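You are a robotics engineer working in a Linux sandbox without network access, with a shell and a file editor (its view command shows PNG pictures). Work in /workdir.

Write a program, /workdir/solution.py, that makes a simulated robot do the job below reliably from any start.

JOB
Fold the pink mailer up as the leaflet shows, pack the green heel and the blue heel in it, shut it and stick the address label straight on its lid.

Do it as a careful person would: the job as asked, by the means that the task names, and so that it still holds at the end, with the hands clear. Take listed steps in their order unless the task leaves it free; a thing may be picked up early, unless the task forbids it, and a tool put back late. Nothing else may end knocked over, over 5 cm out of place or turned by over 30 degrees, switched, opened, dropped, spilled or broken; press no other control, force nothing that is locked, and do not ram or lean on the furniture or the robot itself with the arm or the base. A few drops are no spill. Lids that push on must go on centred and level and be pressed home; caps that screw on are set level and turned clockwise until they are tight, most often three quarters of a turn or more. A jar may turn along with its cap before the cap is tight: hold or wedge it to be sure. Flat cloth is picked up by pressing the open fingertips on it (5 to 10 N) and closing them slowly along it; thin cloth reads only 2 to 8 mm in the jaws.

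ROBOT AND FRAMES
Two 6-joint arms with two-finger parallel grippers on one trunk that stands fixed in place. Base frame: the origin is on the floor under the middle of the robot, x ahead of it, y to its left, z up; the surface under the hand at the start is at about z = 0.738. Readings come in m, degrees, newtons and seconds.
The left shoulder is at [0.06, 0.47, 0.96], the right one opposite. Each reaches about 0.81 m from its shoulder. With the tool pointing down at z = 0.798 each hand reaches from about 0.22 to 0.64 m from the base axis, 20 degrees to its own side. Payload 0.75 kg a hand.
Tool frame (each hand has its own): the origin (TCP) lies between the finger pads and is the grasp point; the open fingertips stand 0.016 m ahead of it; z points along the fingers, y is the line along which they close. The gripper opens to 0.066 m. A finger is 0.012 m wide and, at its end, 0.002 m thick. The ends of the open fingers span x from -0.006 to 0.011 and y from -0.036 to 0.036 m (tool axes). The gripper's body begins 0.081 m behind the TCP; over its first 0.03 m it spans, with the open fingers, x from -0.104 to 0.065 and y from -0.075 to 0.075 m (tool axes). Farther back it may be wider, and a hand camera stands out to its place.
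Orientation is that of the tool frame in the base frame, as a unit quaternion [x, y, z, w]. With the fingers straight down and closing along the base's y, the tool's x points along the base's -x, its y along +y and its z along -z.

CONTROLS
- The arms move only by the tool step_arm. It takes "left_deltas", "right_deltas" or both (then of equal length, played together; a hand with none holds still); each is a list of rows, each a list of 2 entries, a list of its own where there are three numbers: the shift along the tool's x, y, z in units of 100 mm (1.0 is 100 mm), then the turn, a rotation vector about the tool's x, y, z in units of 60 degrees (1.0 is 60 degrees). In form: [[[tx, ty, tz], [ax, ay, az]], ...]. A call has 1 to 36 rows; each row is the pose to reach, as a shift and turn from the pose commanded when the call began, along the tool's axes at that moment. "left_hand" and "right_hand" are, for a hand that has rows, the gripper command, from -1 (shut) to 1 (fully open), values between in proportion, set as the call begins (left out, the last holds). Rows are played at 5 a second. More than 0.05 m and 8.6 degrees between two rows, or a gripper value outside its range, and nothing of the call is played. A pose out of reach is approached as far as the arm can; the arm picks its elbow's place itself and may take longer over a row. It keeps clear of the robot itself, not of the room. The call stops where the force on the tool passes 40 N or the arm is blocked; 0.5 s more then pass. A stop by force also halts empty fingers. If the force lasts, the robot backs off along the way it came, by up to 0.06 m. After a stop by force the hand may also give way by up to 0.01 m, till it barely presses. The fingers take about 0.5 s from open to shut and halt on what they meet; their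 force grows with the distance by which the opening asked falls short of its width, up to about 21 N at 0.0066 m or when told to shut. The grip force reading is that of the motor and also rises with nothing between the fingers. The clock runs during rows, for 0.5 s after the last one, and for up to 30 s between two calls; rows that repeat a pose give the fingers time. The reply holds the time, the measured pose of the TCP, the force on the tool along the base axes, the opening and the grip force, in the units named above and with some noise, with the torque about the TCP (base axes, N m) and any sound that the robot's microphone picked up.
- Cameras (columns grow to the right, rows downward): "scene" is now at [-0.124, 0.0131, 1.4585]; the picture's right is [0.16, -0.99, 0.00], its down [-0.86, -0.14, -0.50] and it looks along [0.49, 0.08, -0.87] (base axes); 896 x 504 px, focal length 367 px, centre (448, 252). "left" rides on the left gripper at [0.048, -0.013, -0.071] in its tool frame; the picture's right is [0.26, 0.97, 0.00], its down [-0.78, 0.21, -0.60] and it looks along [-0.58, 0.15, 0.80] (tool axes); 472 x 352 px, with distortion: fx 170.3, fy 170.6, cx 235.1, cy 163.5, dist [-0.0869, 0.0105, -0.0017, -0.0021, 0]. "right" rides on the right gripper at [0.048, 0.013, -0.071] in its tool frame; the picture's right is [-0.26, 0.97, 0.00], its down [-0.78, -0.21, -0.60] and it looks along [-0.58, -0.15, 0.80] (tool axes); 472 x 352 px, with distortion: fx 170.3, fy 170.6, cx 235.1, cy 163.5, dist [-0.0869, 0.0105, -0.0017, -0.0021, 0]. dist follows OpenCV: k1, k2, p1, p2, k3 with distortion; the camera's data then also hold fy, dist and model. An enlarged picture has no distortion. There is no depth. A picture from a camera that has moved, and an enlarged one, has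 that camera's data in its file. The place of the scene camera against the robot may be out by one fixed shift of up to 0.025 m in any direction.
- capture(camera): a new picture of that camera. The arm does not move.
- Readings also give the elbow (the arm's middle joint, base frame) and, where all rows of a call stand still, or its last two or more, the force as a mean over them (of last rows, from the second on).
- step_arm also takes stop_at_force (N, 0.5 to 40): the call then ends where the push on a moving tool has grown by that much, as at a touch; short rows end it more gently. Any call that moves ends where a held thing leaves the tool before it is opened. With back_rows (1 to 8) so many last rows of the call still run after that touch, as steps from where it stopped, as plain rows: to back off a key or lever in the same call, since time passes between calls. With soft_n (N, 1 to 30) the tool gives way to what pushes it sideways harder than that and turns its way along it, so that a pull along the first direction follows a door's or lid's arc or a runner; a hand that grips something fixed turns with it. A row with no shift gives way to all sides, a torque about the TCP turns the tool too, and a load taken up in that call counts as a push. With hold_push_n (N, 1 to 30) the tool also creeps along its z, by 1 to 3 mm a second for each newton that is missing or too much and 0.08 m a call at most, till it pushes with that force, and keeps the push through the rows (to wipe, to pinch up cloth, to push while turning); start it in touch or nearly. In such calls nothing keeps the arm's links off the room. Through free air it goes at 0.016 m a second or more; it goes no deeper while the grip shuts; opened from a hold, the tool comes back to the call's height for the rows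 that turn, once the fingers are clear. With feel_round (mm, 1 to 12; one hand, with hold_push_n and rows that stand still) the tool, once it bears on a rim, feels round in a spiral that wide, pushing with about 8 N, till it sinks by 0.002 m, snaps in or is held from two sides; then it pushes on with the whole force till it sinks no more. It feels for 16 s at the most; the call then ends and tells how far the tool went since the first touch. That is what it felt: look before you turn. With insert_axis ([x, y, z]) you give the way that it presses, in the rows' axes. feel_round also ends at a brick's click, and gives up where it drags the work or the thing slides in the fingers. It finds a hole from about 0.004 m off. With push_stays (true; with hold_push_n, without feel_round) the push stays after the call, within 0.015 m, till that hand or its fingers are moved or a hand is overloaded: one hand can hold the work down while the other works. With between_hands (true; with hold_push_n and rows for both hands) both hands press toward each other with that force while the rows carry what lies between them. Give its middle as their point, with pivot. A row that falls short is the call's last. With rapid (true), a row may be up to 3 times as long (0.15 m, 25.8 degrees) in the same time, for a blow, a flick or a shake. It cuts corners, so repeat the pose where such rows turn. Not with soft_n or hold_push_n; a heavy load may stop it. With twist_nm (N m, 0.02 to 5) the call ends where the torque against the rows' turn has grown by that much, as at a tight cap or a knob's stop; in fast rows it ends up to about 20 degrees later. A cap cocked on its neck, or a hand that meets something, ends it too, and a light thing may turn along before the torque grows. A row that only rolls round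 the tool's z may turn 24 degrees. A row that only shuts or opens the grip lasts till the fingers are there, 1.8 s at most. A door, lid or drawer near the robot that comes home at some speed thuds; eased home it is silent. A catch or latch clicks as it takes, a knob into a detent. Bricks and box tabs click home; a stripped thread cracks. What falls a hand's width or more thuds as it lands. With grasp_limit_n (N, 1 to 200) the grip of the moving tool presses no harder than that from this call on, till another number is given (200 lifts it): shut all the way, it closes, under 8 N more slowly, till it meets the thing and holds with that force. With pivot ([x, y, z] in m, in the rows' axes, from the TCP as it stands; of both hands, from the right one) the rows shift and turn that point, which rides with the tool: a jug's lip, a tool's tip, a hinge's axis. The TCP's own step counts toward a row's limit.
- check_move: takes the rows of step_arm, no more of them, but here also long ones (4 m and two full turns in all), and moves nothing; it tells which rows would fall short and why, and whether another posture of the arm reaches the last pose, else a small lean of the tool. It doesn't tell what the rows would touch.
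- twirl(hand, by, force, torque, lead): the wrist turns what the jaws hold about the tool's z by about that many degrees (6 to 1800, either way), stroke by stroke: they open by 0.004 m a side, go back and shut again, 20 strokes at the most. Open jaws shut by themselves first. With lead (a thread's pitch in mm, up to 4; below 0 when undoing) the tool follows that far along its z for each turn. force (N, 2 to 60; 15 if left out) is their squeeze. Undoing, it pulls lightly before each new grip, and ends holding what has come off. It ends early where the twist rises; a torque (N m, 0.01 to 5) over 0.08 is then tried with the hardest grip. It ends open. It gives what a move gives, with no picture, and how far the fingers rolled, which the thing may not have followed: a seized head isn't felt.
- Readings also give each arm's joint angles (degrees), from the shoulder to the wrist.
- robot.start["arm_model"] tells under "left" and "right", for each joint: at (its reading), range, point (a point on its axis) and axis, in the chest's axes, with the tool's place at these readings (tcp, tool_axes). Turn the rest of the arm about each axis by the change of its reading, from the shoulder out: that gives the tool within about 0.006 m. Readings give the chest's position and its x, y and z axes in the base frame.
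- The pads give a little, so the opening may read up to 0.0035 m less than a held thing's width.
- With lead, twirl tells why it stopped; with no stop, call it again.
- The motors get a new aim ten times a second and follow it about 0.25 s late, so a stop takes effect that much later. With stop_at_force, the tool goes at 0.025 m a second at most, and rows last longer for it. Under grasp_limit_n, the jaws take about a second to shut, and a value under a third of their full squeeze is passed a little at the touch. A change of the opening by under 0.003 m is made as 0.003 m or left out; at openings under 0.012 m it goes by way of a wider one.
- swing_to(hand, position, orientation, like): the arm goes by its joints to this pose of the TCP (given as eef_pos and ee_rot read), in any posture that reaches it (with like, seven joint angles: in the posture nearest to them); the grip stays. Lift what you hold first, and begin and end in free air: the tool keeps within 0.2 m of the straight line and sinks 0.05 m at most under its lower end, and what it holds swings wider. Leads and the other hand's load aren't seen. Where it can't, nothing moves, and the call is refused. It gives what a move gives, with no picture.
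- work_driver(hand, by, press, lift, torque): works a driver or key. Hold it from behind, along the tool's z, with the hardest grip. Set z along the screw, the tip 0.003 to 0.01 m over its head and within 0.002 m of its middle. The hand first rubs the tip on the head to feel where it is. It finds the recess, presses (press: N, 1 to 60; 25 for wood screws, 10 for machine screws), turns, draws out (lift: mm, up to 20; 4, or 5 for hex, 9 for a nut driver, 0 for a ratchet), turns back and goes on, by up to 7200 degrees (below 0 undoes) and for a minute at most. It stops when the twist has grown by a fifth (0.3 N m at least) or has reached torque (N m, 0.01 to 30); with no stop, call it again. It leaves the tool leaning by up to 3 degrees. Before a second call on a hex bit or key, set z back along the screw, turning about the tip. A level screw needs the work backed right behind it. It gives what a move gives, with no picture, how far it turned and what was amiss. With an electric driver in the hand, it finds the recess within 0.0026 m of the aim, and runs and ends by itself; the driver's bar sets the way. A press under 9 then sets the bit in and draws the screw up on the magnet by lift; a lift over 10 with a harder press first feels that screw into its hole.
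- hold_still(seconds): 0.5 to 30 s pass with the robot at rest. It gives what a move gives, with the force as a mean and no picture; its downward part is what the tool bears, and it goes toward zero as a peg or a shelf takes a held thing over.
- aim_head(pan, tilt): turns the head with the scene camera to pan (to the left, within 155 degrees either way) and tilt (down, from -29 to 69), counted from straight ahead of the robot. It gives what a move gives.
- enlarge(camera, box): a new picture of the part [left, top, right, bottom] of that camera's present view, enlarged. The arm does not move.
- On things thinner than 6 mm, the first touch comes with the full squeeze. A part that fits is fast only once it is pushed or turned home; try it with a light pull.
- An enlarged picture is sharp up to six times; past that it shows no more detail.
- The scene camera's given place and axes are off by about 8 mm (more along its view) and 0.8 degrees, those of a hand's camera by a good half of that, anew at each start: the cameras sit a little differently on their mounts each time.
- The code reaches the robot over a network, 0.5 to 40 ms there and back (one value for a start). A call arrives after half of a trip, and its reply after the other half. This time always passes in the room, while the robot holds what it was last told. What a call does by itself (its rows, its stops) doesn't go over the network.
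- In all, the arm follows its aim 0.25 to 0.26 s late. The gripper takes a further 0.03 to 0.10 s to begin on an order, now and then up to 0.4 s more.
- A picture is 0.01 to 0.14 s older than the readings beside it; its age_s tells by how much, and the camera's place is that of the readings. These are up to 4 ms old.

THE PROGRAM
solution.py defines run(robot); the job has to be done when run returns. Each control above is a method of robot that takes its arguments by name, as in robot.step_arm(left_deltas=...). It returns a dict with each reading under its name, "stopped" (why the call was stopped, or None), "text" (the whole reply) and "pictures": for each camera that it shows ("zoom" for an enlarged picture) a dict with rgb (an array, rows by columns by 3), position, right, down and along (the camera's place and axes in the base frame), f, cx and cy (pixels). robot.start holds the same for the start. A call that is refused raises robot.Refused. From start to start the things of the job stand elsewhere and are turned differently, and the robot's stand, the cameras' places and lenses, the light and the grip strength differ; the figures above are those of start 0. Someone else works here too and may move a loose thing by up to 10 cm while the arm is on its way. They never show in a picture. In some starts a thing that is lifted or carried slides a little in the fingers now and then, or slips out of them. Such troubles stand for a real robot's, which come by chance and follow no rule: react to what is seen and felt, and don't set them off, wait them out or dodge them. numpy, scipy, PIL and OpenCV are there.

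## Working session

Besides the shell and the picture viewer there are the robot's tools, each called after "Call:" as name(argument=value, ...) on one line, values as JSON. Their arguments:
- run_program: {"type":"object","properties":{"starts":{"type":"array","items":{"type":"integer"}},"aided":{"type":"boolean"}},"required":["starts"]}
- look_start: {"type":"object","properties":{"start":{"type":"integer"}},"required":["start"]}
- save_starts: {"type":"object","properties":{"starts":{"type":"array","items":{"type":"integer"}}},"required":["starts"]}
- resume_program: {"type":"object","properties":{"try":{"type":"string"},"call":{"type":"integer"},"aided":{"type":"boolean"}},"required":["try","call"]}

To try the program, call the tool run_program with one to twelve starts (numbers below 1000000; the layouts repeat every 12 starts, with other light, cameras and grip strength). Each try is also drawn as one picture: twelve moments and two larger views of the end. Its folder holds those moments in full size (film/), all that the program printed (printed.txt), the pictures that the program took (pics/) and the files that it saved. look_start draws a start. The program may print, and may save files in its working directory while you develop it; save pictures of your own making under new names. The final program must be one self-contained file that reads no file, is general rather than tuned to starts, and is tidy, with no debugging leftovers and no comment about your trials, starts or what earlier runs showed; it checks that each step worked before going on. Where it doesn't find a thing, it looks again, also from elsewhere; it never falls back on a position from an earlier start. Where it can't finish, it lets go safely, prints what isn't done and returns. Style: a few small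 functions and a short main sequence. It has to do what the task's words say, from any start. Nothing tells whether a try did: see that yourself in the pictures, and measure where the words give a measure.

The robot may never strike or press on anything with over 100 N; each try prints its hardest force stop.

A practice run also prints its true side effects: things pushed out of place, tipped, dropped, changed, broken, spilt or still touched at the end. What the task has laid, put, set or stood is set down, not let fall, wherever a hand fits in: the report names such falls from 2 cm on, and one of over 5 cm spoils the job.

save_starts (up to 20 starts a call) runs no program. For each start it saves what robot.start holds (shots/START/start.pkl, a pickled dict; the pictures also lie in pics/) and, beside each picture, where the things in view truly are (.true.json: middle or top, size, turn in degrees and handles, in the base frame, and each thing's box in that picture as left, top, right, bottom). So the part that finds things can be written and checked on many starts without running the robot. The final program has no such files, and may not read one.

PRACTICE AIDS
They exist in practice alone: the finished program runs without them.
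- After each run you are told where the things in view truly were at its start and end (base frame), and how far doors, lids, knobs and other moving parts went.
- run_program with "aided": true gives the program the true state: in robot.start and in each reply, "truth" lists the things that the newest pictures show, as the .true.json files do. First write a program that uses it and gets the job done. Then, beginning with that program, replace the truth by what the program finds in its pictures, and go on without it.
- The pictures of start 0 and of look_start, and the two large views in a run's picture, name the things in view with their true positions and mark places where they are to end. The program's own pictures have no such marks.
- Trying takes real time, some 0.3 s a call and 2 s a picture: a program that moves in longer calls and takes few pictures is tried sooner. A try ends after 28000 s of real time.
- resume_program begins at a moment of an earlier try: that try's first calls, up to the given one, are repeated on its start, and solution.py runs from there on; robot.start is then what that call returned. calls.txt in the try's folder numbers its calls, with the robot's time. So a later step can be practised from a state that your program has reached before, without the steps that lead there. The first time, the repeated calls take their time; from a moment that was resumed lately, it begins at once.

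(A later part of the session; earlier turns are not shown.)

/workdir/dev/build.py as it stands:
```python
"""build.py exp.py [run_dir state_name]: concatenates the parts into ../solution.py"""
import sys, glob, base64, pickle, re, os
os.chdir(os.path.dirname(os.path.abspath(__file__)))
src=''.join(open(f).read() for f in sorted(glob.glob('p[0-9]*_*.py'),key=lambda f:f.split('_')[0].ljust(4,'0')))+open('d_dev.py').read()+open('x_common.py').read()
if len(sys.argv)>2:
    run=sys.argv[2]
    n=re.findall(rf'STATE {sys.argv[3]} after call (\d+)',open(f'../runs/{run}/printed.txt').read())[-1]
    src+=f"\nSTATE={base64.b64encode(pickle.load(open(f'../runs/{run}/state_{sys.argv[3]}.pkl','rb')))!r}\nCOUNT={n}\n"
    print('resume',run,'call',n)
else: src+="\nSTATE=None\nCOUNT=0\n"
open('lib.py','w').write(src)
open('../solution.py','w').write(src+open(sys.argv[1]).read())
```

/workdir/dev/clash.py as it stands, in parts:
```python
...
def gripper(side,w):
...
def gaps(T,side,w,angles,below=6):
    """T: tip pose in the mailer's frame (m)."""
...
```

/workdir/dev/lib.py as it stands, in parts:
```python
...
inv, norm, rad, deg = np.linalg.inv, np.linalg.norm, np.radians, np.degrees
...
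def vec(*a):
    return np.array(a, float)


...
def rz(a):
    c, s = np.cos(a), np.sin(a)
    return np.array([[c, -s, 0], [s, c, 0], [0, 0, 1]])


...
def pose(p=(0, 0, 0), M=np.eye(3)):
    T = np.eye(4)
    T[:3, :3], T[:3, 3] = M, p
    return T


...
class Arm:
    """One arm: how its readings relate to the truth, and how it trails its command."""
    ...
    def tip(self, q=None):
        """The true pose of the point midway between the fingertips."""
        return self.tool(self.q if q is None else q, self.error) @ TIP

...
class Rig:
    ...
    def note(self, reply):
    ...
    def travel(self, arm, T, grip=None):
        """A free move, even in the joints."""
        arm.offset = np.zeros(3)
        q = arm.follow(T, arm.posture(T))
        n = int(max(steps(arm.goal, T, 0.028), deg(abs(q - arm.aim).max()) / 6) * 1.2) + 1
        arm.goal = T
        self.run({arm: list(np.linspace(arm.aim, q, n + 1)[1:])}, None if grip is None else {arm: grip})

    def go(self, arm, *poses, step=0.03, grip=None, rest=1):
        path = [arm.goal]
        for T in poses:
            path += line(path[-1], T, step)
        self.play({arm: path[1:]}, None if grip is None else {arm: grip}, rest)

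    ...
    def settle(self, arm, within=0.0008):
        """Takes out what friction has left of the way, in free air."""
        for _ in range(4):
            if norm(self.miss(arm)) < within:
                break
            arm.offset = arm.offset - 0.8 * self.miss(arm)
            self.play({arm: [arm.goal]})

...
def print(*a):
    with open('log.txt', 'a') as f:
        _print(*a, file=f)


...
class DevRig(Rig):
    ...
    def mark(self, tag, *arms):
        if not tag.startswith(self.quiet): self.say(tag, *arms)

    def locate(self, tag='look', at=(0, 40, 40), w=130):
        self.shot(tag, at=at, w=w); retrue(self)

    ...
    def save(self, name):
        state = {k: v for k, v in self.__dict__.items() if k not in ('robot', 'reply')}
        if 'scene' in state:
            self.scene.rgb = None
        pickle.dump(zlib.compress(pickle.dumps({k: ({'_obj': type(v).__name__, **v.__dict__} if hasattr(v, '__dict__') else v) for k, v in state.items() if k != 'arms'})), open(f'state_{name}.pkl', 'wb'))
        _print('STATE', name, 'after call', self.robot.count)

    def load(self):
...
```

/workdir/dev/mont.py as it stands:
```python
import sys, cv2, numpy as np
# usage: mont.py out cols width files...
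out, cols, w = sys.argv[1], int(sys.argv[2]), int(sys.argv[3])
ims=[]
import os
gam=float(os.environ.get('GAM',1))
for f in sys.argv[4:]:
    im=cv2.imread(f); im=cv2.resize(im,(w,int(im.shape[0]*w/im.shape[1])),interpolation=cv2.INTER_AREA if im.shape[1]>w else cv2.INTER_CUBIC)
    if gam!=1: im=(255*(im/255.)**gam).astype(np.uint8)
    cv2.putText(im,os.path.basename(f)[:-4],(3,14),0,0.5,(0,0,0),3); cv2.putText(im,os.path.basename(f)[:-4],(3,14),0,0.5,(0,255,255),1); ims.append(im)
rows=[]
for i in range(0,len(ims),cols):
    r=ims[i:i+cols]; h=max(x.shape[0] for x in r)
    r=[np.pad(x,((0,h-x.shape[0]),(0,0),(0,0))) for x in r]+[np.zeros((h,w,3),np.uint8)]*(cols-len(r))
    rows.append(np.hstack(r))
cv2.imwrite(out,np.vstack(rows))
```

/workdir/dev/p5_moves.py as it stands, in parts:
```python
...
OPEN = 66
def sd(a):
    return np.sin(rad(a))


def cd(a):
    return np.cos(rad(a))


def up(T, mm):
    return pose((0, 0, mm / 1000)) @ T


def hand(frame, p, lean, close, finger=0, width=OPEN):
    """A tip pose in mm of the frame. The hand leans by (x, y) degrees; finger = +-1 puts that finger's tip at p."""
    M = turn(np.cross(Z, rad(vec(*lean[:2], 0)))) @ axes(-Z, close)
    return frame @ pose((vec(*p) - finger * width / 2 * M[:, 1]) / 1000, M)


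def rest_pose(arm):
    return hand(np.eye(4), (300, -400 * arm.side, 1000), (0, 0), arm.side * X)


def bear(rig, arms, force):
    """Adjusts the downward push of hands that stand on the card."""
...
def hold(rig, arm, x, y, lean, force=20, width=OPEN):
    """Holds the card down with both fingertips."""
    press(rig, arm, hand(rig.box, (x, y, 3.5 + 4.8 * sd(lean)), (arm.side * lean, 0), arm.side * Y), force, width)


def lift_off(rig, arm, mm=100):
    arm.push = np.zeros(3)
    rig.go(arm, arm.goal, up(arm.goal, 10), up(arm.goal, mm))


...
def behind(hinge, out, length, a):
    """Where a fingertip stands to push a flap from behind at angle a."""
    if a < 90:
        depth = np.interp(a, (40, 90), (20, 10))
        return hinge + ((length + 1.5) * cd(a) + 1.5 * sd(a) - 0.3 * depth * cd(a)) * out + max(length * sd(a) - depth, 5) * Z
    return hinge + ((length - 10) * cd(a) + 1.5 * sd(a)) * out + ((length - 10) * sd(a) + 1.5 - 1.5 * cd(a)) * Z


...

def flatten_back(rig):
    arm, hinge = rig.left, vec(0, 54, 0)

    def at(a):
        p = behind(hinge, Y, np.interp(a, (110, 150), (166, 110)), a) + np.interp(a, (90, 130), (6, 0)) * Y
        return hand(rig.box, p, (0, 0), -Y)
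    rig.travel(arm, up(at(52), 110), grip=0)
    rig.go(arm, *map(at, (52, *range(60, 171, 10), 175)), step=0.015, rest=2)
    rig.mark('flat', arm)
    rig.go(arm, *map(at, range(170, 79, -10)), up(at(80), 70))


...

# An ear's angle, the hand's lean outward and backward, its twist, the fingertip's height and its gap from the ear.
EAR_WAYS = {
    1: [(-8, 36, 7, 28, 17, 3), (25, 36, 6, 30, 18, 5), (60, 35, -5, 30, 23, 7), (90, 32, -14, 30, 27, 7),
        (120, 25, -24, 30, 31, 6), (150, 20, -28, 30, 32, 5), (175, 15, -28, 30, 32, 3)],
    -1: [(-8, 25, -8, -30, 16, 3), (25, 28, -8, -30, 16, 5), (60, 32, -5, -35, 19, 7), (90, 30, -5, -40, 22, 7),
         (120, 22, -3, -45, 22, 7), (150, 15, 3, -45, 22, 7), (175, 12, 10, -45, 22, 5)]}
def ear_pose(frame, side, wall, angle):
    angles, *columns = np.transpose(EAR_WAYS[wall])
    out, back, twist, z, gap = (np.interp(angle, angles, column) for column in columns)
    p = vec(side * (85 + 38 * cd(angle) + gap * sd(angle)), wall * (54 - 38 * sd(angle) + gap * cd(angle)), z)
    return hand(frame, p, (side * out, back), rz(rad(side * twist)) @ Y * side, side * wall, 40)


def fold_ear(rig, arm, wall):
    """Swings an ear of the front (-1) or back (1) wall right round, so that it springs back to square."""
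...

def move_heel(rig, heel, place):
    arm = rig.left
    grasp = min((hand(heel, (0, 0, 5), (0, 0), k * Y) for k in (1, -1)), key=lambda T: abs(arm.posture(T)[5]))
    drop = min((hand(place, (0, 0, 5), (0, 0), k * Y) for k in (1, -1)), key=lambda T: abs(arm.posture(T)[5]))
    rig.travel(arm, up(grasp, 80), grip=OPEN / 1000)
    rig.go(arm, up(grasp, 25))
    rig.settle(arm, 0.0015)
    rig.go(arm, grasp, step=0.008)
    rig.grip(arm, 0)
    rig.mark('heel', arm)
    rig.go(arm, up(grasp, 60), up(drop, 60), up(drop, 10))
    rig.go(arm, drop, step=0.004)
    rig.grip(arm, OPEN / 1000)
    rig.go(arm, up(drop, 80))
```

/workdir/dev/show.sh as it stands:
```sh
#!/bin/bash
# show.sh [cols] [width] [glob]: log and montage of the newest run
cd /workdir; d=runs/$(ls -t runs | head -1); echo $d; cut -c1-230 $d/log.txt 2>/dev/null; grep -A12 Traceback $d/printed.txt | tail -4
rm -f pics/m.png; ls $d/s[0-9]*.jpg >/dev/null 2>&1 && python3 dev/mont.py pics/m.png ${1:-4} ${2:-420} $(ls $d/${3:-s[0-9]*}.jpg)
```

View /workdir/pics/m.png

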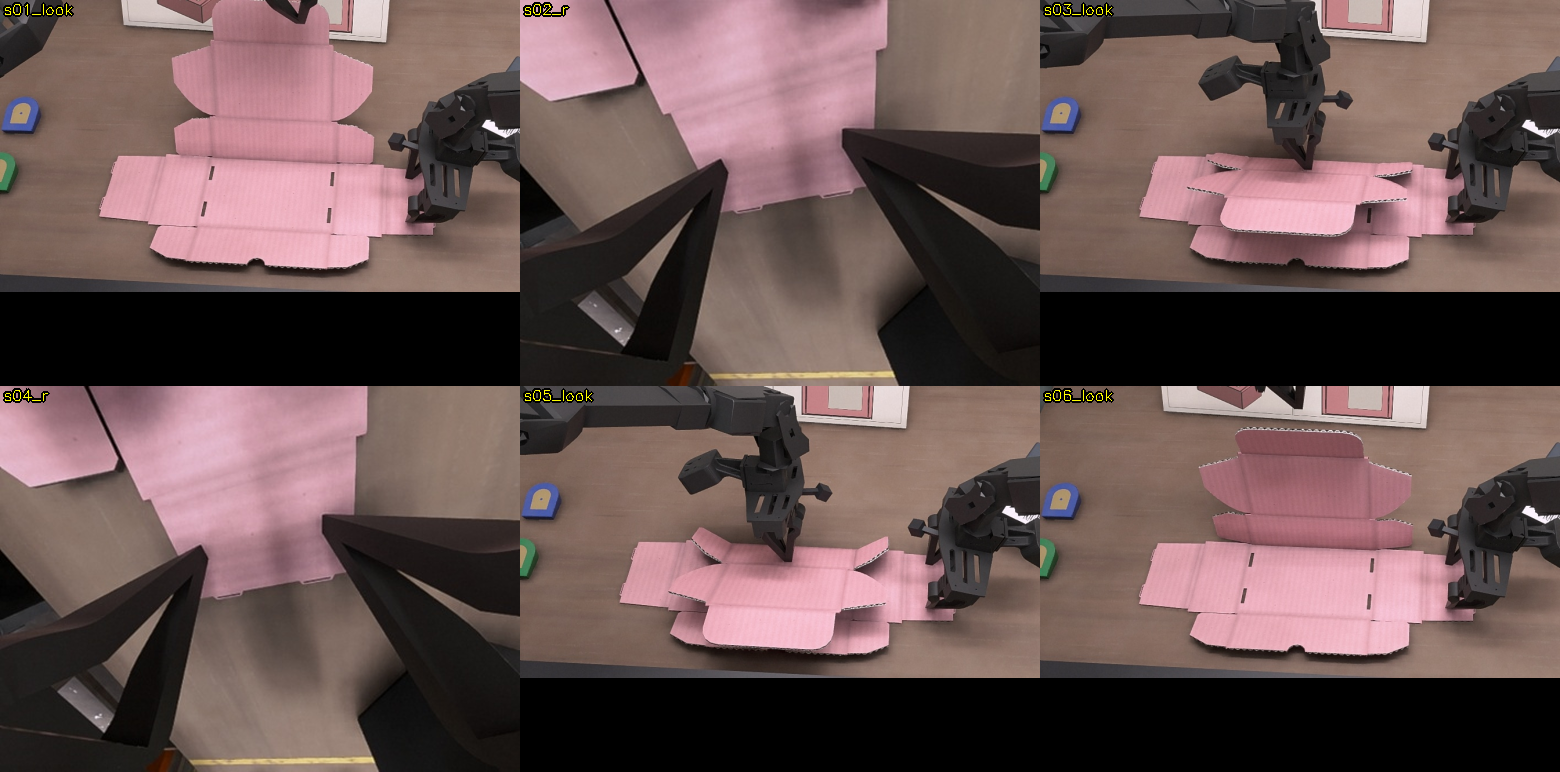

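```bash
cd /workdir/dev
python3 - <<'E'
import re
s=open('p5_moves.py').read()
a=s.index('def flatten_back'); b=s.index('# An ear')
s=s[:a]+'''def press_crease(rig, arm, T, way, seconds):
    arm.push = rig.box[:3, :3] @ way * 30
    rig.go(arm, T, step=0.003, rest=2)
    rig.mark('press', arm)
    bear(rig, [arm], 29)
    rig.note(rig.robot.hold_still(seconds=seconds))
    rig.mark('pressed', arm)
    arm.push = np.zeros(3)


def flatten_back(rig):
    arm, hinge = rig.left, vec(0, 54, 0)

    def at(a, length=None):
        p = behind(hinge, Y, length or np.interp(a, (95, 125), (166, 100)), a) + np.interp(a, (90, 120), (6, 0)) * Y
        return hand(rig.box, p, (0, np.interp(a, (80, 110), (0, 20))), -Y)
    rig.travel(arm, up(at(52), 110), grip=0)
    rig.go(arm, *map(at, (52, *range(60, 111, 10), 125)), at(130, 60), step=0.015)
    press_crease(rig, arm, at(148, 60), vec(0, -0.3, -0.8), 2)
    rig.go(arm, at(130, 60), *map(at, range(125, 69, -10)), up(at(70), 70))


def flatten_front(rig, arm, seconds=2, first=True):
    hinge, close = vec(arm.side * 35, -54, 0), arm.side * Y

    def at(a, width, z=0):
        return hand(rig.box, behind(hinge, -Y, 60, a) + z * Z, (arm.side * 15, -11), close, -arm.side, width)
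    start = pose(rig.box[:3, 1] * -0.003) @ at(10, OPEN, 1)
    if first:
        rig.travel(arm, up(start, 70), grip=OPEN / 1000)
        rig.go(arm, up(start, 30))
        rig.settle(arm, 0.0015)
        rig.go(arm, start, *[at(a, OPEN) for a in range(20, 101, 10)], step=0.008)
        rig.mark('front up', arm)
        rig.go(arm, *[at(a, OPEN) for a in (80, 60, 40)], at(40, OPEN, 45))
        rig.go(arm, at(35, 0, 45), grip=0)
    rig.go(arm, at(35, 0, 15), *[at(a, 0, 4 * (a < 90)) for a in range(50, 131, 10)], step=0.008)
    press_crease(rig, arm, at(148, 0), vec(0, 0.3, -0.8), seconds)
    rig.go(arm, *[at(a, 0) for a in range(130, 69, -20)], at(70, 0, 40))


'''+s[b:]
s=s.replace("1: [(-8, 36, 7, 28, 17, 3)","1: [(-24, 36, 7, 28, 17, 3), (-8, 36, 7, 28, 17, 3)").replace("-1: [(-8, 25, -8, -30, 16, 3)","-1: [(-24, 25, -8, -30, 16, 3), (-8, 25, -8, -30, 16, 3)").replace("at(-8)","at(-24)")
open('p5_moves.py','w').write(s)
E
cat > e14.py <<'E'

@guarded
def run(rig, L, R):
    rig.quiet = ('leg', 'landed', 'carry')
    rig.travel(L, rest_pose(L))
    fold_ear(rig, L, 1); rig.locate()
    hold(rig, L, -185, 0, 15, 18); lift_off(rig, R); rig.locate(); rig.save('g')
    fold_ear(rig, R, 1); rig.locate(); rig.save('h')
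    flatten_front(rig, R, 0.5); rig.locate()
    flatten_front(rig, R, 20, False); rig.locate(); rig.save('i')
    fold_ear(rig, R, -1); rig.locate()
    hold(rig, R, 185, 0, 15, 18); lift_off(rig, L); rig.locate(); rig.save('j')
    fold_ear(rig, L, -1); rig.locate(); rig.save('k')
E
python3 build.py e14.py 035_start3 f && python3 dry.py 0; cat > t1.py <<'E'
from clash import *
for wall in (1,-1):
  for e in (-24,0,25,45,60,90,120,150,170):
    ang={('back',0):84,('tuck',0):19,('front',0):17 if wall>0 else 82,('back ear',1):max(e,-12) if wall>0 else 90,('front ear',1):0 if wall>0 else max(e,-12)}
    print(wall,e,gaps(ear_pose(np.eye(4),1,wall,e),1,40,ang))
E
python3 t1.py
```

```text
resume 035_start3 call 211
STATE g after call 229
STATE h after call 237
STATE i after call 260
1 -24 f+1/backearr 3@z48; f-1/floor 4; cam/wingr 1@z115
1 0 f+1/backearr -4@z47; f-1/floor 4
1 25 f+1/backearr -2@z21; f-1/floor 4
1 45 f+1/backearr -1@z23; f-1/floor 3
1 60 f+1/backearr 0@z25; f-1/floor 3
1 90 f+1/backearr 1@z30; f-1/floor 3
1 120 f+1/backearr 2@z33; f-1/floor 4
1 150 f+1/backearr 5@z33; f-1/floor 5
1 170 f+1/backearr 2@z33
-1 -24 f-1/frontearr 2@z50
-1 0 f-1/frontearr -6@z50
-1 25 f+1/floor 6; f-1/frontearr -3@z48
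-1 45 f+1/floor 5; f-1/frontearr -1@z20
-1 60 f+1/floor 4; f-1/frontearr 0@z22
-1 90 f-1/frontearr 1@z25
-1 120 f-1/frontearr 1@z51
-1 150 f+1/backearr -6@z28; f-1/frontearr -3@z58
-1 170 f+1/backearr -7@z47; f-1/front -1@z61; f-1/frontearr -5@z54Traceback (most recent call last):
  File "/workdir/dev/dry.py", line 22, in <module>
    f=Fake(); S.run(f); print('dry ok, s',f.rows/5); os.system("grep -h 'CLASH\\|^#' log.txt 2>/dev/null | head -%s"%(sys.argv[1] if len(sys.argv)>1 else 20))
              ~~~~~^^^
  File "/workdir/solution.py", line 797, in run
    body(rig, *rig.arms)
    ~~~~^^^^^^^^^^^^^^^^
  File "/workdir/solution.py", line 846, in run
    fold_ear(rig, R, -1); rig.locate()
    ~~~~~~~~^^^^^^^^^^^^
  File "/workdir/solution.py", line 650, in fold_ear
    rig.go(arm, *map(at, angles), step=0.006)
    ~~~~~~^^^^^^^^^^^^^^^^^^^^^^^^^^^^^^^^^^^
  File "/workdir/solution.py", line 286, in go
    self.play({arm: path[1:]}, None if grip is None else {arm: grip}, rest)
    ~~~~~~~~~^^^^^^^^^^^^^^^^^^^^^^^^^^^^^^^^^^^^^^^^^^^^^^^^^^^^^^^^^^^^^^
  File "/workdir/solution.py", line 259, in play
    raise Failed(f'the {arm.name} hand cannot reach {T[:3, 3].round(3)} {deg(q).round()}')
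sol.Failed: the right hand cannot reach [0.3 0.1 0.8] [ 57.  52.  67.  28.  48. 172.]
```

```bash
cd /workdir/dev && python3 - <<'E'
s=open('p5_moves.py').read()
b=s.index('def move_heel')
s=s[:b]+'''def front_ear_pose(frame, arm, side, e):
    p = vec(side * (85 + 33 * cd(e) + 12 * sd(e)), -56 + 33 * sd(e) - 12 * cd(e), 35)
    return hand(frame, p, (0, -8), arm.side * Y)


def fold_front_ear(rig, arm, side):
    def at(angle):
        return front_ear_pose(rig.box, arm, side, angle)
    rig.go(arm, up(at(-45), 45), grip=0)
    rig.go(arm, at(-45))
    for angles in ((-20, 5, 20, 35), (50, 65, 80, 95), (110, 125, 140), (155, 175)):
        rig.go(arm, *map(at, angles), step=0.006)
        rig.mark(f'ear{angles[-1]}', arm)
    rig.go(arm, *map(at, range(160, 69, -15)), up(at(70), 50))


'''+s[b:]
open('p5_moves.py','w').write(s)
E
cat > e14.py <<'E'

@guarded
def run(rig, L, R):
    rig.quiet = ('leg', 'landed', 'carry')
    rig.travel(L, rest_pose(L))
    fold_ear(rig, L, 1); rig.locate()
    hold(rig, L, -185, 0, 15, 18); lift_off(rig, R); rig.locate(); rig.save('g')
    fold_ear(rig, R, 1); rig.locate(); rig.save('h')
    flatten_front(rig, R, 0.5); rig.locate()
    flatten_front(rig, R, 20, False); rig.locate(); rig.save('i')
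    fold_front_ear(rig, R, 1); rig.locate()
    hold(rig, R, 185, 0, 15, 18); lift_off(rig, L); rig.locate(); rig.save('j')
    fold_front_ear(rig, L, -1); rig.travel(L, rest_pose(L)); rig.locate(); rig.save('k')
E
python3 build.py e14.py 035_start3 f && python3 dry.py 0; cat > t1.py <<'E'
from clash import *
for e in (-45,-20,0,25,45,60,90,120,150,170):
    ang={('back',0):88,('tuck',0):19,('front',0):82,('back ear',1):85,('front ear',1):max(e,-12)}
    print(e,gaps(front_ear_pose(np.eye(4),Arm('right'),1,e),1,0,ang,12))
E
python3 t1.py
```

```text
resume 035_start3 call 211
STATE g after call 229
STATE h after call 237
STATE i after call 260
STATE j after call 277
STATE k after call 286
dry ok, s 140.4
-45 f+1/frontearr 11@z61
-20 f+1/front 11@z69; f+1/frontearr 2@z56; f-1/frontearr 11@z35
0 f+1/frontearr -3@z56; f-1/frontearr 8@z35
25 f+1/frontearr -7@z56; f-1/frontearr 4@z58
45 f+1/frontearr -6@z54; f-1/frontearr 1@z58
60 f+1/frontearr -6@z54; f-1/front 10@z70; f-1/frontearr -1@z58
90 f+1/frontearr -2@z55; f-1/frontearr -4@z59
120 f+1/frontearr 3@z53; f-1/frontearr -5@z55
150 f+1/frontearr 9@z51; f-1/front 11@z66; f-1/frontearr -2@z51
170 f-1/front 3@z63; f-1/frontearr 1@z59
```

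Call:
resume_program(try="035_start3", call=211, aided=true)

```text
start 3: the program ran to its end; ended at 339 s after 17 calls; force stops 1, the hardest at 53 N; side effects: sp box left inner is still touched; sp label feed is still touched; picture: runs/036_start3/film.png
truly, at the start (base frame, m): pink mailer middle [0.337, 0.037, 0.745], turned -104.0 degrees; green heel middle [0.36, 0.385, 0.753], turned -7.0 degrees; pink mailer inside top [0.341, 0.036, 0.747], turned -104.0 degrees; blue heel middle [0.531, 0.244, 0.753], turned 15.0 degrees; address label middle [0.428, -0.192, 0.819], turned -121.0 degrees; pink mailer right outer wall middle [0.308, -0.078, 0.745], turned to -0.0 degrees (shut 90.0, open 0.0); pink mailer right back ear middle [0.391, -0.089, 0.745], turned to 0.0 degrees (shut 90.0, open 0.0); pink mailer right wall top middle [0.3, -0.111, 0.745], turned to 0.0 degrees (shut 90.0, open 0.0); pink mailer back wall middle [0.419, 0.016, 0.745], turned to -0.0 degrees (shut 90.0, open 0.0); pink mailer right inner wall middle [0.292, -0.143, 0.745], turned to 0.0 degrees (shut 90.0, open 0.0); pink mailer right front ear middle [0.23, -0.048, 0.745], turned to -0.0 degrees (shut 90.0, open 0.0); pink mailer right lid wing middle [0.476, -0.101, 0.745], turned to 0.0 degrees (shut 90.0, open 0.0); pink mailer front wall middle [0.256, 0.058, 0.745], turned to 0.0 degrees (shut 90.0, open 0.0); pink mailer lid middle [0.5, -0.004, 0.745], turned to -0.0 degrees (shut 90.0, open 0.0); label feeder middle [0.469, -0.217, 0.781], turned -121.0 degrees; pink mailer left back ear middle [0.445, 0.122, 0.745], turned to 0.0 degrees (shut 90.0, open 0.0)
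truly, at the end (base frame, m): pink mailer middle [0.348, 0.134, 0.745], turned -90.0 degrees; green heel middle [0.359, 0.501, 0.753], turned 0.0 degrees; pink mailer inside top [0.352, 0.134, 0.747], turned -90.0 degrees; blue heel middle [0.458, 0.501, 0.753], turned 1.0 degrees; address label middle [0.428, -0.192, 0.819], turned -121.0 degrees; pink mailer left inner wall middle [0.349, 0.32, 0.745], turned to 0.0 degrees (shut 90.0, open 0.0); pink mailer left wall top middle [0.349, 0.287, 0.745], turned to -0.0 degrees (shut 90.0, open 0.0); pink mailer right back ear middle [0.419, 0.025, 0.769], turned to -11.4 degrees (shut 90.0, open 0.0); pink mailer right lid wing middle [0.453, 0.034, 0.847], turned to 0.1 degrees (shut 90.0, open 0.0); pink mailer left outer wall middle [0.349, 0.253, 0.745], turned to 0.0 degrees (shut 90.0, open 0.0); pink mailer right wall top middle [0.348, -0.019, 0.745], turned to -0.1 degrees (shut 90.0, open 0.0); pink mailer right outer wall middle [0.348, 0.015, 0.745], turned to -0.1 degrees (shut 90.0, open 0.0); pink mailer right inner wall middle [0.347, -0.052, 0.745], turned to 0.2 degrees (shut 90.0, open 0.0); pink mailer left front ear middle [0.267, 0.243, 0.754], turned to 0.0 degrees (shut 90.0, open 0.0); pink mailer left back ear middle [0.395, 0.222, 0.782], turned to 80.6 degrees (shut 90.0, open 0.0); pink mailer back wall middle [0.416, 0.133, 0.773], turned to 63.2 degrees (shut 90.0, open 0.0)
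truly, parts that move: pink mailer right outer wall turns from 90 (shut) to 0 (open) degrees: -0 at the start, -0.3 to 0.7 on the way, -0.1 at the end; pink mailer right back ear turns from 90 (shut) to 0 (open) degrees: 0 at the start, -29.3 to 0 on the way, -11.4 at the end; pink mailer right wall top turns from 90 (shut) to 0 (open) degrees: 0 at the start, -0.2 to 1.3 on the way, -0.1 at the end; pink mailer back wall turns from 90 (shut) to 0 (open) degrees: -0 at the start, -0 to 149.8 on the way, 63.2 at the end; pink mailer right inner wall turns from 90 (shut) to 0 (open) degrees: 0 at the start, 0 to 0.2 on the way, 0.2 at the end; pink mailer right front ear turns from 90 (shut) to 0 (open) degrees: -0 at the start, -0 to 1.4 on the way, 1.3 at the end; pink mailer right lid wing turns from 90 (shut) to 0 (open) degrees: 0 at the start, 0 to 0.1 on the way, 0.1 at the end; pink mailer front wall turns from 90 (shut) to 0 (open) degrees: 0 at the start, 0 to 17 on the way, 17 at the end
STATE g after call 225
```

```bash
cd /workdir && dev/show.sh 4 420
```

```text
runs/036_start3
ear35 | l (-128,21,14) m(0,2,0) F(0,7,-4) w40.3 g0.7 | lbe37 rfe1 rbe-12 | off -0.2 0.1 -0.1
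ear95 | l (-97,0,17) m(-1,1,-1) F(1,5,-4) w39.8 g0.0 | lbe93 rfe1 rbe-12 | off -0.2 -0.0 -0.0
ear140 | l (-68,11,19) m(-1,0,-1) F(-4,-4,3) w39.8 g0.0 | B79 lbe130 rbe-12 | off -0.2 0.1 -0.1
ear175 | l (-55,32,20) m(1,-1,-1) F(-4,-5,3) w39.8 g0.1 | B63 lbe158 rfe1 rbe-12 | off -0.0 0.1 -0.0
look | lbe81 rfe1 rbe-11 | off -0.2 0.2 -0.1
look | lbe81 rfe1 rbe-11 | off 0.0 0.0 -0.0
   ! stops so far: 1, the hardest at 53 N
   ! stopped in row 6 (right hand): the force on the tool passed its limit at 53 N (the readings are from after the stop); the commanded pose is now the me
FAILED stopped in row 6 (right hand): the force on the tool passed its limit at 53 N (the readings are from after the stop); the commanded pose is now the measured one
failed | l (-186,-2,4) m(-1,-2,0) F(-1,-2,10) w65.5 g0.1 | r (135,80,53) m(8,25,39) F(-7,5,3) w40.0 g0.0 | B63 lbe81 rbe-11 | off -0.0 -0.0 0.0
```

View /workdir/pics/m.png

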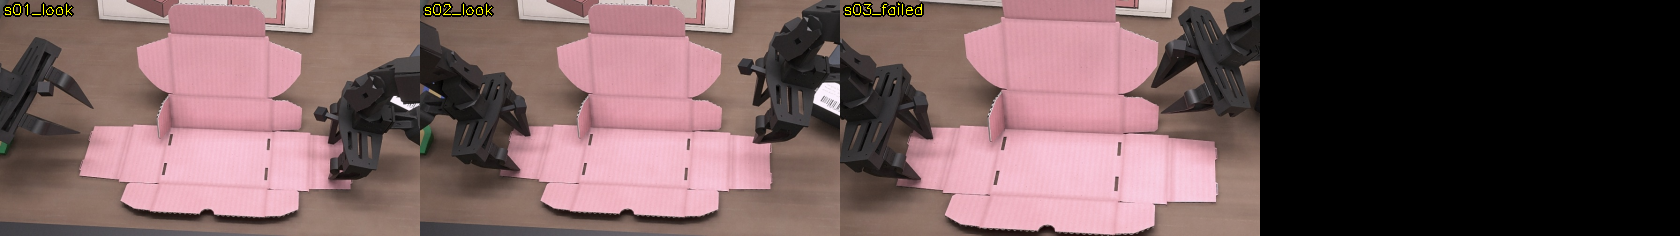

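```bash
cd /workdir/dev
python3 - <<'E'
import json,glob,numpy as np
for k in range(12):
    T={}
    for f in glob.glob(f'../shots/{k}/pics/*.true.json'):
        d=json.load(open(f)); d=d if isinstance(d,list) else d.get('things',d)
        for t in d: T[t['name']]=t
    out=[]
    for n in ('label feeder','address label'):
        if n in T:
            t=T[n]; a=np.radians(t['yaw']); R=np.array([[np.cos(a),-np.sin(a)],[np.sin(a),np.cos(a)]])
            C=np.array([[1,1],[1,-1],[-1,-1],[-1,1]])*np.array(t['size'][:2])/2@R.T+t['centre'][:2]
            C=C[np.argsort(-C[:,1])][:3 if n[0]=='l' else 2]
            out.append(f"{n[:5]} yaw{t['yaw']:.0f} "+' '.join(f'({x*1000:.0f},{y*1000:.0f})' for x,y in C))
    print(k,' | '.join(out))
E
```

```text
0 addre yaw-77 (564,-146) (495,-161)
1 label yaw-77 (516,-137) (401,-164) (543,-254) | addre yaw-77 (450,-171) (381,-186)
2 label yaw-87 (522,-63) (404,-69) (528,-183) | addre yaw-87 (451,-84) (381,-87)
3 label yaw-121 (449,-135) (550,-196) (388,-238) | addre yaw-121 (420,-138) (480,-174)
4 addre yaw-90 (462,-96) (392,-96)
5 addre yaw-82 (474,-175) (404,-185)
6 addre yaw-107 (437,-111) (504,-132)
7 label yaw-87 (457,-140) (339,-146) (463,-260) | addre yaw-87 (386,-162) (316,-165)
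8 addre yaw-108 (390,-86) (456,-107)
9 label yaw-100 (487,-122) (604,-142) (466,-240) | addre yaw-100 (461,-134) (530,-146)
10 addre yaw-60 (502,-99) (441,-134)
11 addre yaw-79 (464,-95) (396,-108)
```

```bash
cd /workdir/dev && python3 - <<'E'
s=open('p5_moves.py').read()
a=s.index('# An ear'); b=s.index('def move_heel')
s=s[:a]+'''# Along a back ear's swing: its angle, the hand's lean outward and backward, the hand's twist, the tip's height.
BACK_EAR_WAY = np.transpose([(-50, 40, 8, 25, 25), (0, 40, 2, 25, 25), (40, 38, -12, 15, 22), (90, 34, -20, 10, 12),
                             (130, 24, -28, 5, 11), (175, 12, -34, 0, 11)])


def back_ear_pose(frame, side, e):
    out, back, twist, z = (np.interp(e, BACK_EAR_WAY[0], row) for row in BACK_EAR_WAY[1:])
    p = (side * (85 + 39 * cd(max(e, 0)) + 5 * sd(max(e, 0))), 54 - 39 * sd(e) + 5 * cd(e), z)
    return hand(frame, p, (side * out, back), rz(rad(side * twist)) @ Y * -side)


def fold_back_ear(rig, arm):
    """Swings an ear right round, so that it springs back to square."""
    def at(e):
        return back_ear_pose(rig.box, arm.side, e)
    rig.travel(arm, pose(rig.box[:3, 0] * arm.side * 0.04) @ up(at(-50), 90), grip=0)
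    rig.go(arm, at(-50))
    for angles in ((-25, 0, 20, 35), (50, 65, 80, 95), (110, 125, 140), (155, 175)):
        rig.go(arm, *map(at, angles), step=0.006)
        rig.mark(f'ear{angles[-1]}', arm)
    rig.go(arm, *map(at, range(160, 69, -15)), pose(rig.box[:3, 0] * arm.side * 0.08) @ up(at(70), 100))


def front_ear_pose(frame, arm, side, x, y, width):
    return hand(frame, (side * x, y, 33), (0, -5), arm.side * Y, arm.side, width)


def fold_front_ear(rig, arm, side):
    """Pushes an ear round with the rear finger and squeezes it against the front wall."""
    def at(x, y, width):
        return front_ear_pose(rig.box, arm, side, x, y, width)
    rig.go(arm, up(at(116, -88, 0), 45), grip=0)
    rig.go(arm, at(116, -88, 0))
    rig.go(arm, at(120, -50, 0), at(114, -32, 0), step=0.008)
    rig.mark('ear a', arm)
    rig.go(arm, at(116, -30, 46), grip=0.046, step=0.008)
    rig.go(arm, at(100, -21, 46), at(55, -21, 46), step=0.008)
    rig.mark('ear b', arm)
    rig.go(arm, at(52, -52, 0), grip=0, step=0.004, rest=3)
    rig.mark('ear c', arm)
    rig.go(arm, at(52, -35, 36), grip=0.036)
    rig.go(arm, up(arm.goal, 50), step=0.015)


'''+s[b:]
open('p5_moves.py','w').write(s)
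E
cat > t1.py <<'E'
from clash import *
for e in (-50,-25,0,20,40,60,90,120,150,170):
  for B in (76,86):
    ang={('back',0):B,('tuck',0):19,('front',0):17,('back ear',1):max(e,-12)}
    T=back_ear_pose(np.eye(4),1,e); P=np.vstack(list(gripper(1,0).values()))@T[:3,:3].T+T[:3,3]*1000
    print(e,B,gaps(T,1,0,ang,14),'xmax',P[P[:,2]<85,0].max().round())
E
cat > e14.py <<'E'

@guarded
def run(rig, L, R):
    rig.quiet = ('leg', 'landed', 'carry')
    rig.travel(L, rest_pose(L))
    fold_back_ear(rig, L); rig.locate()
    hold(rig, L, -185, 0, 8, 18); lift_off(rig, R); rig.locate(); rig.save('g')
    fold_back_ear(rig, R); rig.locate(); rig.save('h')
    flatten_front(rig, R, 0.5); rig.locate()
    flatten_front(rig, R, 20, False); rig.locate(); rig.save('i')
    fold_front_ear(rig, R, 1); rig.locate()
    hold(rig, R, 185, 0, 8, 18); lift_off(rig, L); rig.locate(); rig.save('j')
    fold_front_ear(rig, L, -1); rig.travel(L, rest_pose(L)); rig.locate(); rig.save('k')
E
python3 build.py e14.py 035_start3 f && python3 dry.py 0; python3 t1.py
```

```text
resume 035_start3 call 211
STATE g after call 230
STATE h after call 239
STATE i after call 263
STATE j after call 281
STATE k after call 291
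dry ok, s 165.8
-50 76 f+1/backearr 2@z42; f-1/backearr 11@z42 xmax 243.0
-50 86 f+1/backearr 7@z46 xmax 243.0
-25 76 f+1/backearr -10@z22; f-1/backearr -2@z44 xmax 243.0
-25 86 f+1/backearr -5@z44; f-1/backearr 6@z46; block/wingr 12@z150 xmax 243.0
0 76 f+1/backearr -3@z22; f-1/backearr -8@z32; f-1/wingr 13@z94 xmax 243.0
0 86 f+1/backearr -7@z25; f-1/backearr -2@z46; block/wingr 14@z150 xmax 243.0
20 76 f+1/backearr -6@z24; f-1/backearr -10@z48 xmax 242.0
20 86 f+1/backearr -10@z24; f-1/backearr -2@z46 xmax 242.0
40 76 f+1/backearr -8@z30; f-1/backearr -6@z41 xmax 235.0
40 86 f+1/backearr -6@z32; f-1/backearr -2@z46 xmax 235.0
60 76 f+1/floor 12; f+1/backearr -4@z25; f-1/floor 13; f-1/backearr -2@z32 xmax 223.0
60 86 f+1/floor 12; f+1/backearr -3@z26; f-1/floor 13; f-1/backearr -1@z20 xmax 223.0
90 76 f+1/floor 6; f+1/backearr -1@z14; f-1/floor 7; f-1/backearr -1@z15 xmax 201.0
90 86 f+1/floor 6; f+1/backearr -1@z14; f-1/floor 7; f-1/backearr -1@z15; rail/wingr 12@z122 xmax 201.0
120 76 f+1/floor 5; f+1/backearr 1@z13; f-1/floor 6; f-1/backearr 0@z14 xmax 171.0
120 86 f+1/floor 5; f+1/backearr 1@z13; f-1/floor 6; f-1/backearr -0@z14 xmax 171.0
150 76 f+1/floor 6; f+1/backearr 3@z12; f-1/floor 7; f-1/backearr 2@z13 xmax 145.0
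150 86 f+1/floor 6; f+1/backearr 2@z12; f-1/floor 7; f-1/backearr 1@z13; rail/wingr 14@z125 xmax 145.0
170 76 f+1/floor 6; f+1/back 12@z10; f+1/backearr 5@z12; f-1/floor 7; f-1/back 10@z11; f-1/backearr 4@z13 xmax 131.0
170 86 f+1/floor 6; f+1/back 10@z10; f+1/backearr 4@z12; f-1/floor 7; f-1/back 9@z11; f-1/backearr 2@z13; rail/lid 9@z129; rail/wingr 8@z128 xmax 131.0
```

```bash
cd /workdir/dev && sed -i 's/at(-50)/at(-70)/g; s/(-50, 40, 8, 25, 25)/(-70, 40, 8, 25, 25)/' p5_moves.py && python3 build.py e14.py 035_start3 f && python3 dry.py 0 | tail -1
```

```text
resume 035_start3 call 211
dry ok, s 165.6
```

Call:
resume_program(try="035_start3", call=211, aided=true)

```text
start 3: the program ran to its end; ended at 328 s after 9 calls; force stops 0; side effects: sp box right inner is still touched; sp box left dust is still touched; picture: runs/037_start3/film.png
truly, at the start (base frame, m): pink mailer middle [0.337, 0.037, 0.745], turned -104.0 degrees; green heel middle [0.36, 0.385, 0.753], turned -7.0 degrees; pink mailer inside top [0.341, 0.036, 0.747], turned -104.0 degrees; blue heel middle [0.531, 0.244, 0.753], turned 15.0 degrees; address label middle [0.428, -0.192, 0.819], turned -121.0 degrees; pink mailer right outer wall middle [0.308, -0.078, 0.745], turned to -0.0 degrees (shut 90.0, open 0.0); pink mailer right back ear middle [0.391, -0.089, 0.745], turned to 0.0 degrees (shut 90.0, open 0.0); pink mailer right wall top middle [0.3, -0.111, 0.745], turned to 0.0 degrees (shut 90.0, open 0.0); pink mailer back wall middle [0.419, 0.016, 0.745], turned to -0.0 degrees (shut 90.0, open 0.0); pink mailer right inner wall middle [0.292, -0.143, 0.745], turned to 0.0 degrees (shut 90.0, open 0.0); pink mailer right front ear middle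 [0.23, -0.048, 0.745], turned to -0.0 degrees (shut 90.0, open 0.0); pink mailer right lid wing middle [0.476, -0.101, 0.745], turned to 0.0 degrees (shut 90.0, open 0.0); pink mailer front wall middle [0.256, 0.058, 0.745], turned to 0.0 degrees (shut 90.0, open 0.0); pink mailer lid middle [0.5, -0.004, 0.745], turned to -0.0 degrees (shut 90.0, open 0.0); label feeder middle [0.469, -0.217, 0.781], turned -121.0 degrees; pink mailer left back ear middle [0.445, 0.122, 0.745], turned to 0.0 degrees (shut 90.0, open 0.0)
truly, at the end (base frame, m): pink mailer middle [0.324, 0.129, 0.749], turned -83.0 degrees; green heel middle [0.359, 0.501, 0.753], turned 0.0 degrees; blue heel middle [0.458, 0.501, 0.753], turned 1.0 degrees; address label middle [0.428, -0.192, 0.819], turned -121.0 degrees; pink mailer right inner wall middle [0.347, -0.056, 0.745], turned to 0.2 degrees (shut 90.0, open 0.0); pink mailer right wall top middle [0.343, -0.023, 0.745], turned to -0.1 degrees (shut 90.0, open 0.0); pink mailer left back ear middle [0.344, 0.24, 0.773], turned to -4.5 degrees (shut 90.0, open 0.0); pink mailer back wall middle [0.355, 0.132, 0.769], turned to 137.9 degrees (shut 90.0, open 0.0); pink mailer right outer wall middle [0.339, 0.011, 0.745], turned to 2.1 degrees (shut 90.0, open 0.0); pink mailer left outer wall middle [0.309, 0.247, 0.752], turned to -1.8 degrees (shut 90.0, open 0.0); pink mailer right back ear middle [0.373, 0.025, 0.768], turned to -11.5 degrees (shut 90.0, open 0.0); pink mailer left lid wing middle [0.293, 0.182, 0.836], turned to -140.0 degrees (shut 90.0, open 0.0); pink mailer left wall top middle [0.305, 0.281, 0.752], turned to 1.0 degrees (shut 90.0, open 0.0); pink mailer right lid wing middle [0.304, 0.024, 0.818], turned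 to 0.1 degrees (shut 90.0, open 0.0); pink mailer right front ear middle [0.257, 0.011, 0.754], turned to 1.4 degrees (shut 90.0, open 0.0); pink mailer lid middle [0.292, 0.122, 0.822], turned to 3.9 degrees (shut 90.0, open 0.0)
truly, parts that move: pink mailer right outer wall turns from 90 (shut) to 0 (open) degrees: -0 at the start, -0.3 to 2.4 on the way, 2.1 at the end; pink mailer right back ear turns from 90 (shut) to 0 (open) degrees: 0 at the start, -11.5 to 0 on the way, -11.5 at the end; pink mailer right wall top turns from 90 (shut) to 0 (open) degrees: 0 at the start, -0.2 to 0 on the way, -0.1 at the end; pink mailer back wall turns from 90 (shut) to 0 (open) degrees: -0 at the start, -0 to 137.9 on the way, 137.9 at the end; pink mailer right inner wall turns from 90 (shut) to 0 (open) degrees: 0 at the start, 0 to 0.2 on the way, 0.2 at the end; pink mailer right front ear turns from 90 (shut) to 0 (open) degrees: -0 at the start, -0 to 1.4 on the way, 1.4 at the end; pink mailer right lid wing turns from 90 (shut) to 0 (open) degrees: 0 at the start, 0 to 0.1 on the way, 0.1 at the end; pink mailer front wall turns from 90 (shut) to 0 (open) degrees: 0 at the start, 0 to 17 on the way, 17 at the end
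```

```bash
cd /workdir && dev/show.sh 4 420
```

```text
runs/037_start3
ear35 | l (-124,42,25) m(-4,7,3) F(-4,7,0) w0.0 g25.1 | lbe22 lo-6 lt4 li1 rfe1 rbe-12 ro2 | off -0.2 -0.0 0.2 t2
ear95 | l (-99,27,17) m(-13,12,5) F(-19,1,6) w0.0 g24.8 | B128 lbe13 lo-9 lt4 li2 lw-3 rbe-12 ro2 | off 0.9 -16.0 4.6 t2
ear140 | l (-62,27,10) m(-3,2,-1) F(-7,-2,3) w0.0 g25.1 | B138 lbe-4 lo-2 lt1 lw-140 rfe1 rbe-12 ro2 | off 4.6 -24.2 7.3 t2
   ! left hand out of reach, approached as far as the arm can: row 1 (row 1: joint 6 at its end (1 is at the shoulder); short by 0.004 m and 5.0 degrees)
FAILED a pose was out of reach
failed | l (-62,27,9) m(-15,-19,-2) F(-5,-1,2) w0.0 g24.6 | r (189,2,4) m(3,2,0) F(4,0,19) w66.0 g0.2 | B138 lbe-4 lo-2 lt1 lw-140 rfe1 rbe-12 ro2 | off 4.6 -24.2 7.3 t2
```

View /workdir/pics/m.png

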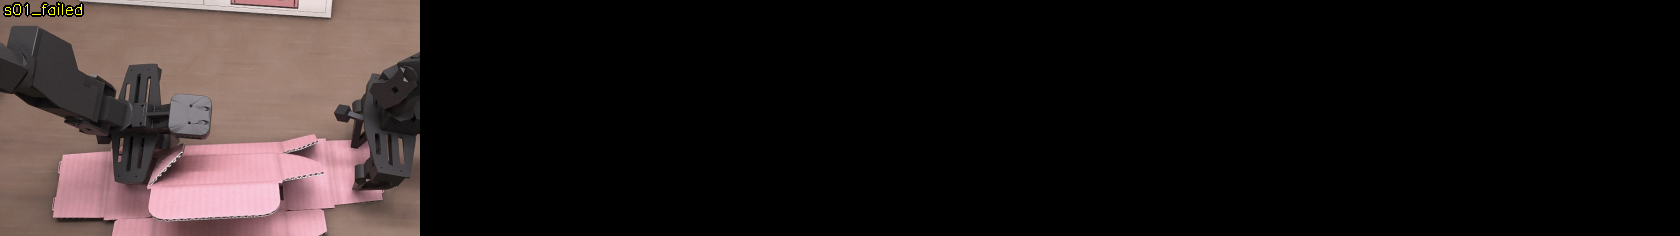

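```bash
cd /workdir/dev && python3 - <<'E'
import pickle,numpy as np
np.set_printoptions(precision=0,suppress=True,linewidth=200)
for e in pickle.load(open('../runs/037_start3/log.pkl','rb')):
    if 'left' in e: print(np.degrees(e['left'][0]),np.degrees(e['left'][1]),e['left'][5])
s=pickle.load(open('../shots/3/start.pkl','rb'))['arm_model']['left']
print([j['range'] for j in s['joints']] if 'joints' in s else s)
E
python3 mont.py ../pics/m.png 3 560 ../runs/037_start3/film/*0[5-9]*.png ../runs/037_start3/film/*10*.png 2>&1 | tail -1; ls ../runs/037_start3/film; cat ../runs/037_start3/calls.txt | tail -10 | cut -c1-100
```

```text
[ 14. -20. 119.   1.  82. 105.] [ 15. -20. 119.   1.  83. 105.] [ 4. -0.  2.]
[  7.  13. 108.  35.  71. -75.] [   4.   24.  104.   46.   67. -135.] [-5.  0.  0.]
[   4.   24.  104.   46.   67. -135.] [   4.   24.  104.   46.   67. -135.] [-6.  1.  1.]
[  10.   36.  104.   54.   56. -142.] [  10.   36.  104.   54.   56. -142.] [-5.  2.  2.]
[  15.   24.  131.   88.   35. -170.] [  16.   25.  131.   88.   35. -170.] [ 7.  4. -0.]
[  27.   22.  134.  106.   20. -173.] [  29.   23.  134.  107.   20. -171.] [ 1. 19.  6.]
[  41.   24.  128.  123.    1. -175.] [  41.   24.  128.  117.    1. -169.] [-2.  7.  3.]
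[ 41.  24. 128. 130.   1. 178.] [  48.   28.  125.   72.  -16. -116.] [-1.  6.  2.]
{'at': [38.81, -0.16, 0.0, 87.74, -0.05, 93.11, 38.65], 'range': [[-175.0, 175.0], [-104.0, 70.0], [0.0, 0.0], [2.0, 178.0], [-175.0, 175.0], [-105.0, 126.0], [-175.0, 175.0]], 'point': [[0.06, 0.47, -0.048], [0.06, 0.47, 0.0], [0.06, 0.47, 0.0], [0.1057, 0.4332, 0.3002], [0.2614, 0.308, 0.3086], [0.3393, 0.2454, 0.3129], [0.3384, 0.2462, 0.2081]], 'axis': [[0.0, 0.0, -1.0], [0.6267, 0.7792, 0.0], [0.0, 0.0, 0.0], [0.6267, 0.7792, 0.0], [-0.7785, 0.6262, -0.0423], [0.6267, 0.7793, 0.0009], [0.0087, -0.0082, 0.9999]], 'slides': [False, False, False, False, False, False, False], 'tcp': [0.3376, 0.247, 0.1131], 'tool_axes': [[-1.0, 0.0018, 0.0079], [0.0019, 1.0, 0.0082], [-0.0079, 0.0082, -0.9999]]}
00_304s.png
01_304s.png
02_304s.png
03_320s.png
04_320s.png
05_320s.png
06_320s.png
07_320s.png
08_320s.png
09_328s.png
10_328s.png
11_328s.png
211 304.4 s enlarge
212 308.1 s step_arm
213 315.8 s step_arm
214 318.9 s step_arm
215 320.5 s step_arm
216 323.4 s step_arm
217 325.8 s step_arm
218 327.7 s step_arm
219 328.4 s step_arm
220 328.5 s enlarge
```

```bash
cd /workdir/dev && python3 - <<'E'
import cv2
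a=cv2.imread('../runs/037_start3/film/03_320s.png'); print(a.shape)
h,w=a.shape[:2]
cv2.imwrite('../pics/m.png',cv2.resize(a[int(h*.2):int(h*.65),int(w*.25):int(w*.62)],None,fx=3,fy=3,interpolation=cv2.INTER_CUBIC))
E
cat > t2.py <<'E'
from clash import *
import pickle
rig=DevRig.__new__(DevRig); rig.robot=type('C',(),{'_r':None})(); rig.load()
log=[e for e in pickle.load(open('../runs/037_start3/log.pkl','rb')) if 'left' in e]
for i in (3,4):
  T=inv(rig.box)@rig.left.tip(log[i]['left'][0]); print((T[:3,3]*1000).round(),(T[:3,:3]*100).round().tolist())
  for B in (84,92,100,108): print(B,gaps(T,-1,0,{('back',0):B,('back ear',-1):22 if i==4 else -12},10))
E
python3 t2.py
```

```text
(400, 640, 3)
[-125.   93.   25.] [[-68.0, 37.0, 64.0], [38.0, 92.0, -13.0], [-63.0, 15.0, -76.0]]
84 
92 
100 
108 
[-124.   42.   25.] [[-77.0, 15.0, 61.0], [32.0, 93.0, 18.0], [-54.0, 34.0, -77.0]]
84 f+1/backearl -6@z45; f-1/backearl -7@z24
92 f+1/backearl -0@z45; f-1/backearl -9@z40
100 f+1/backearl 4@z28; f-1/backearl -4@z40
108 f+1/backearl 8@z28; f-1/backearl 2@z40
```

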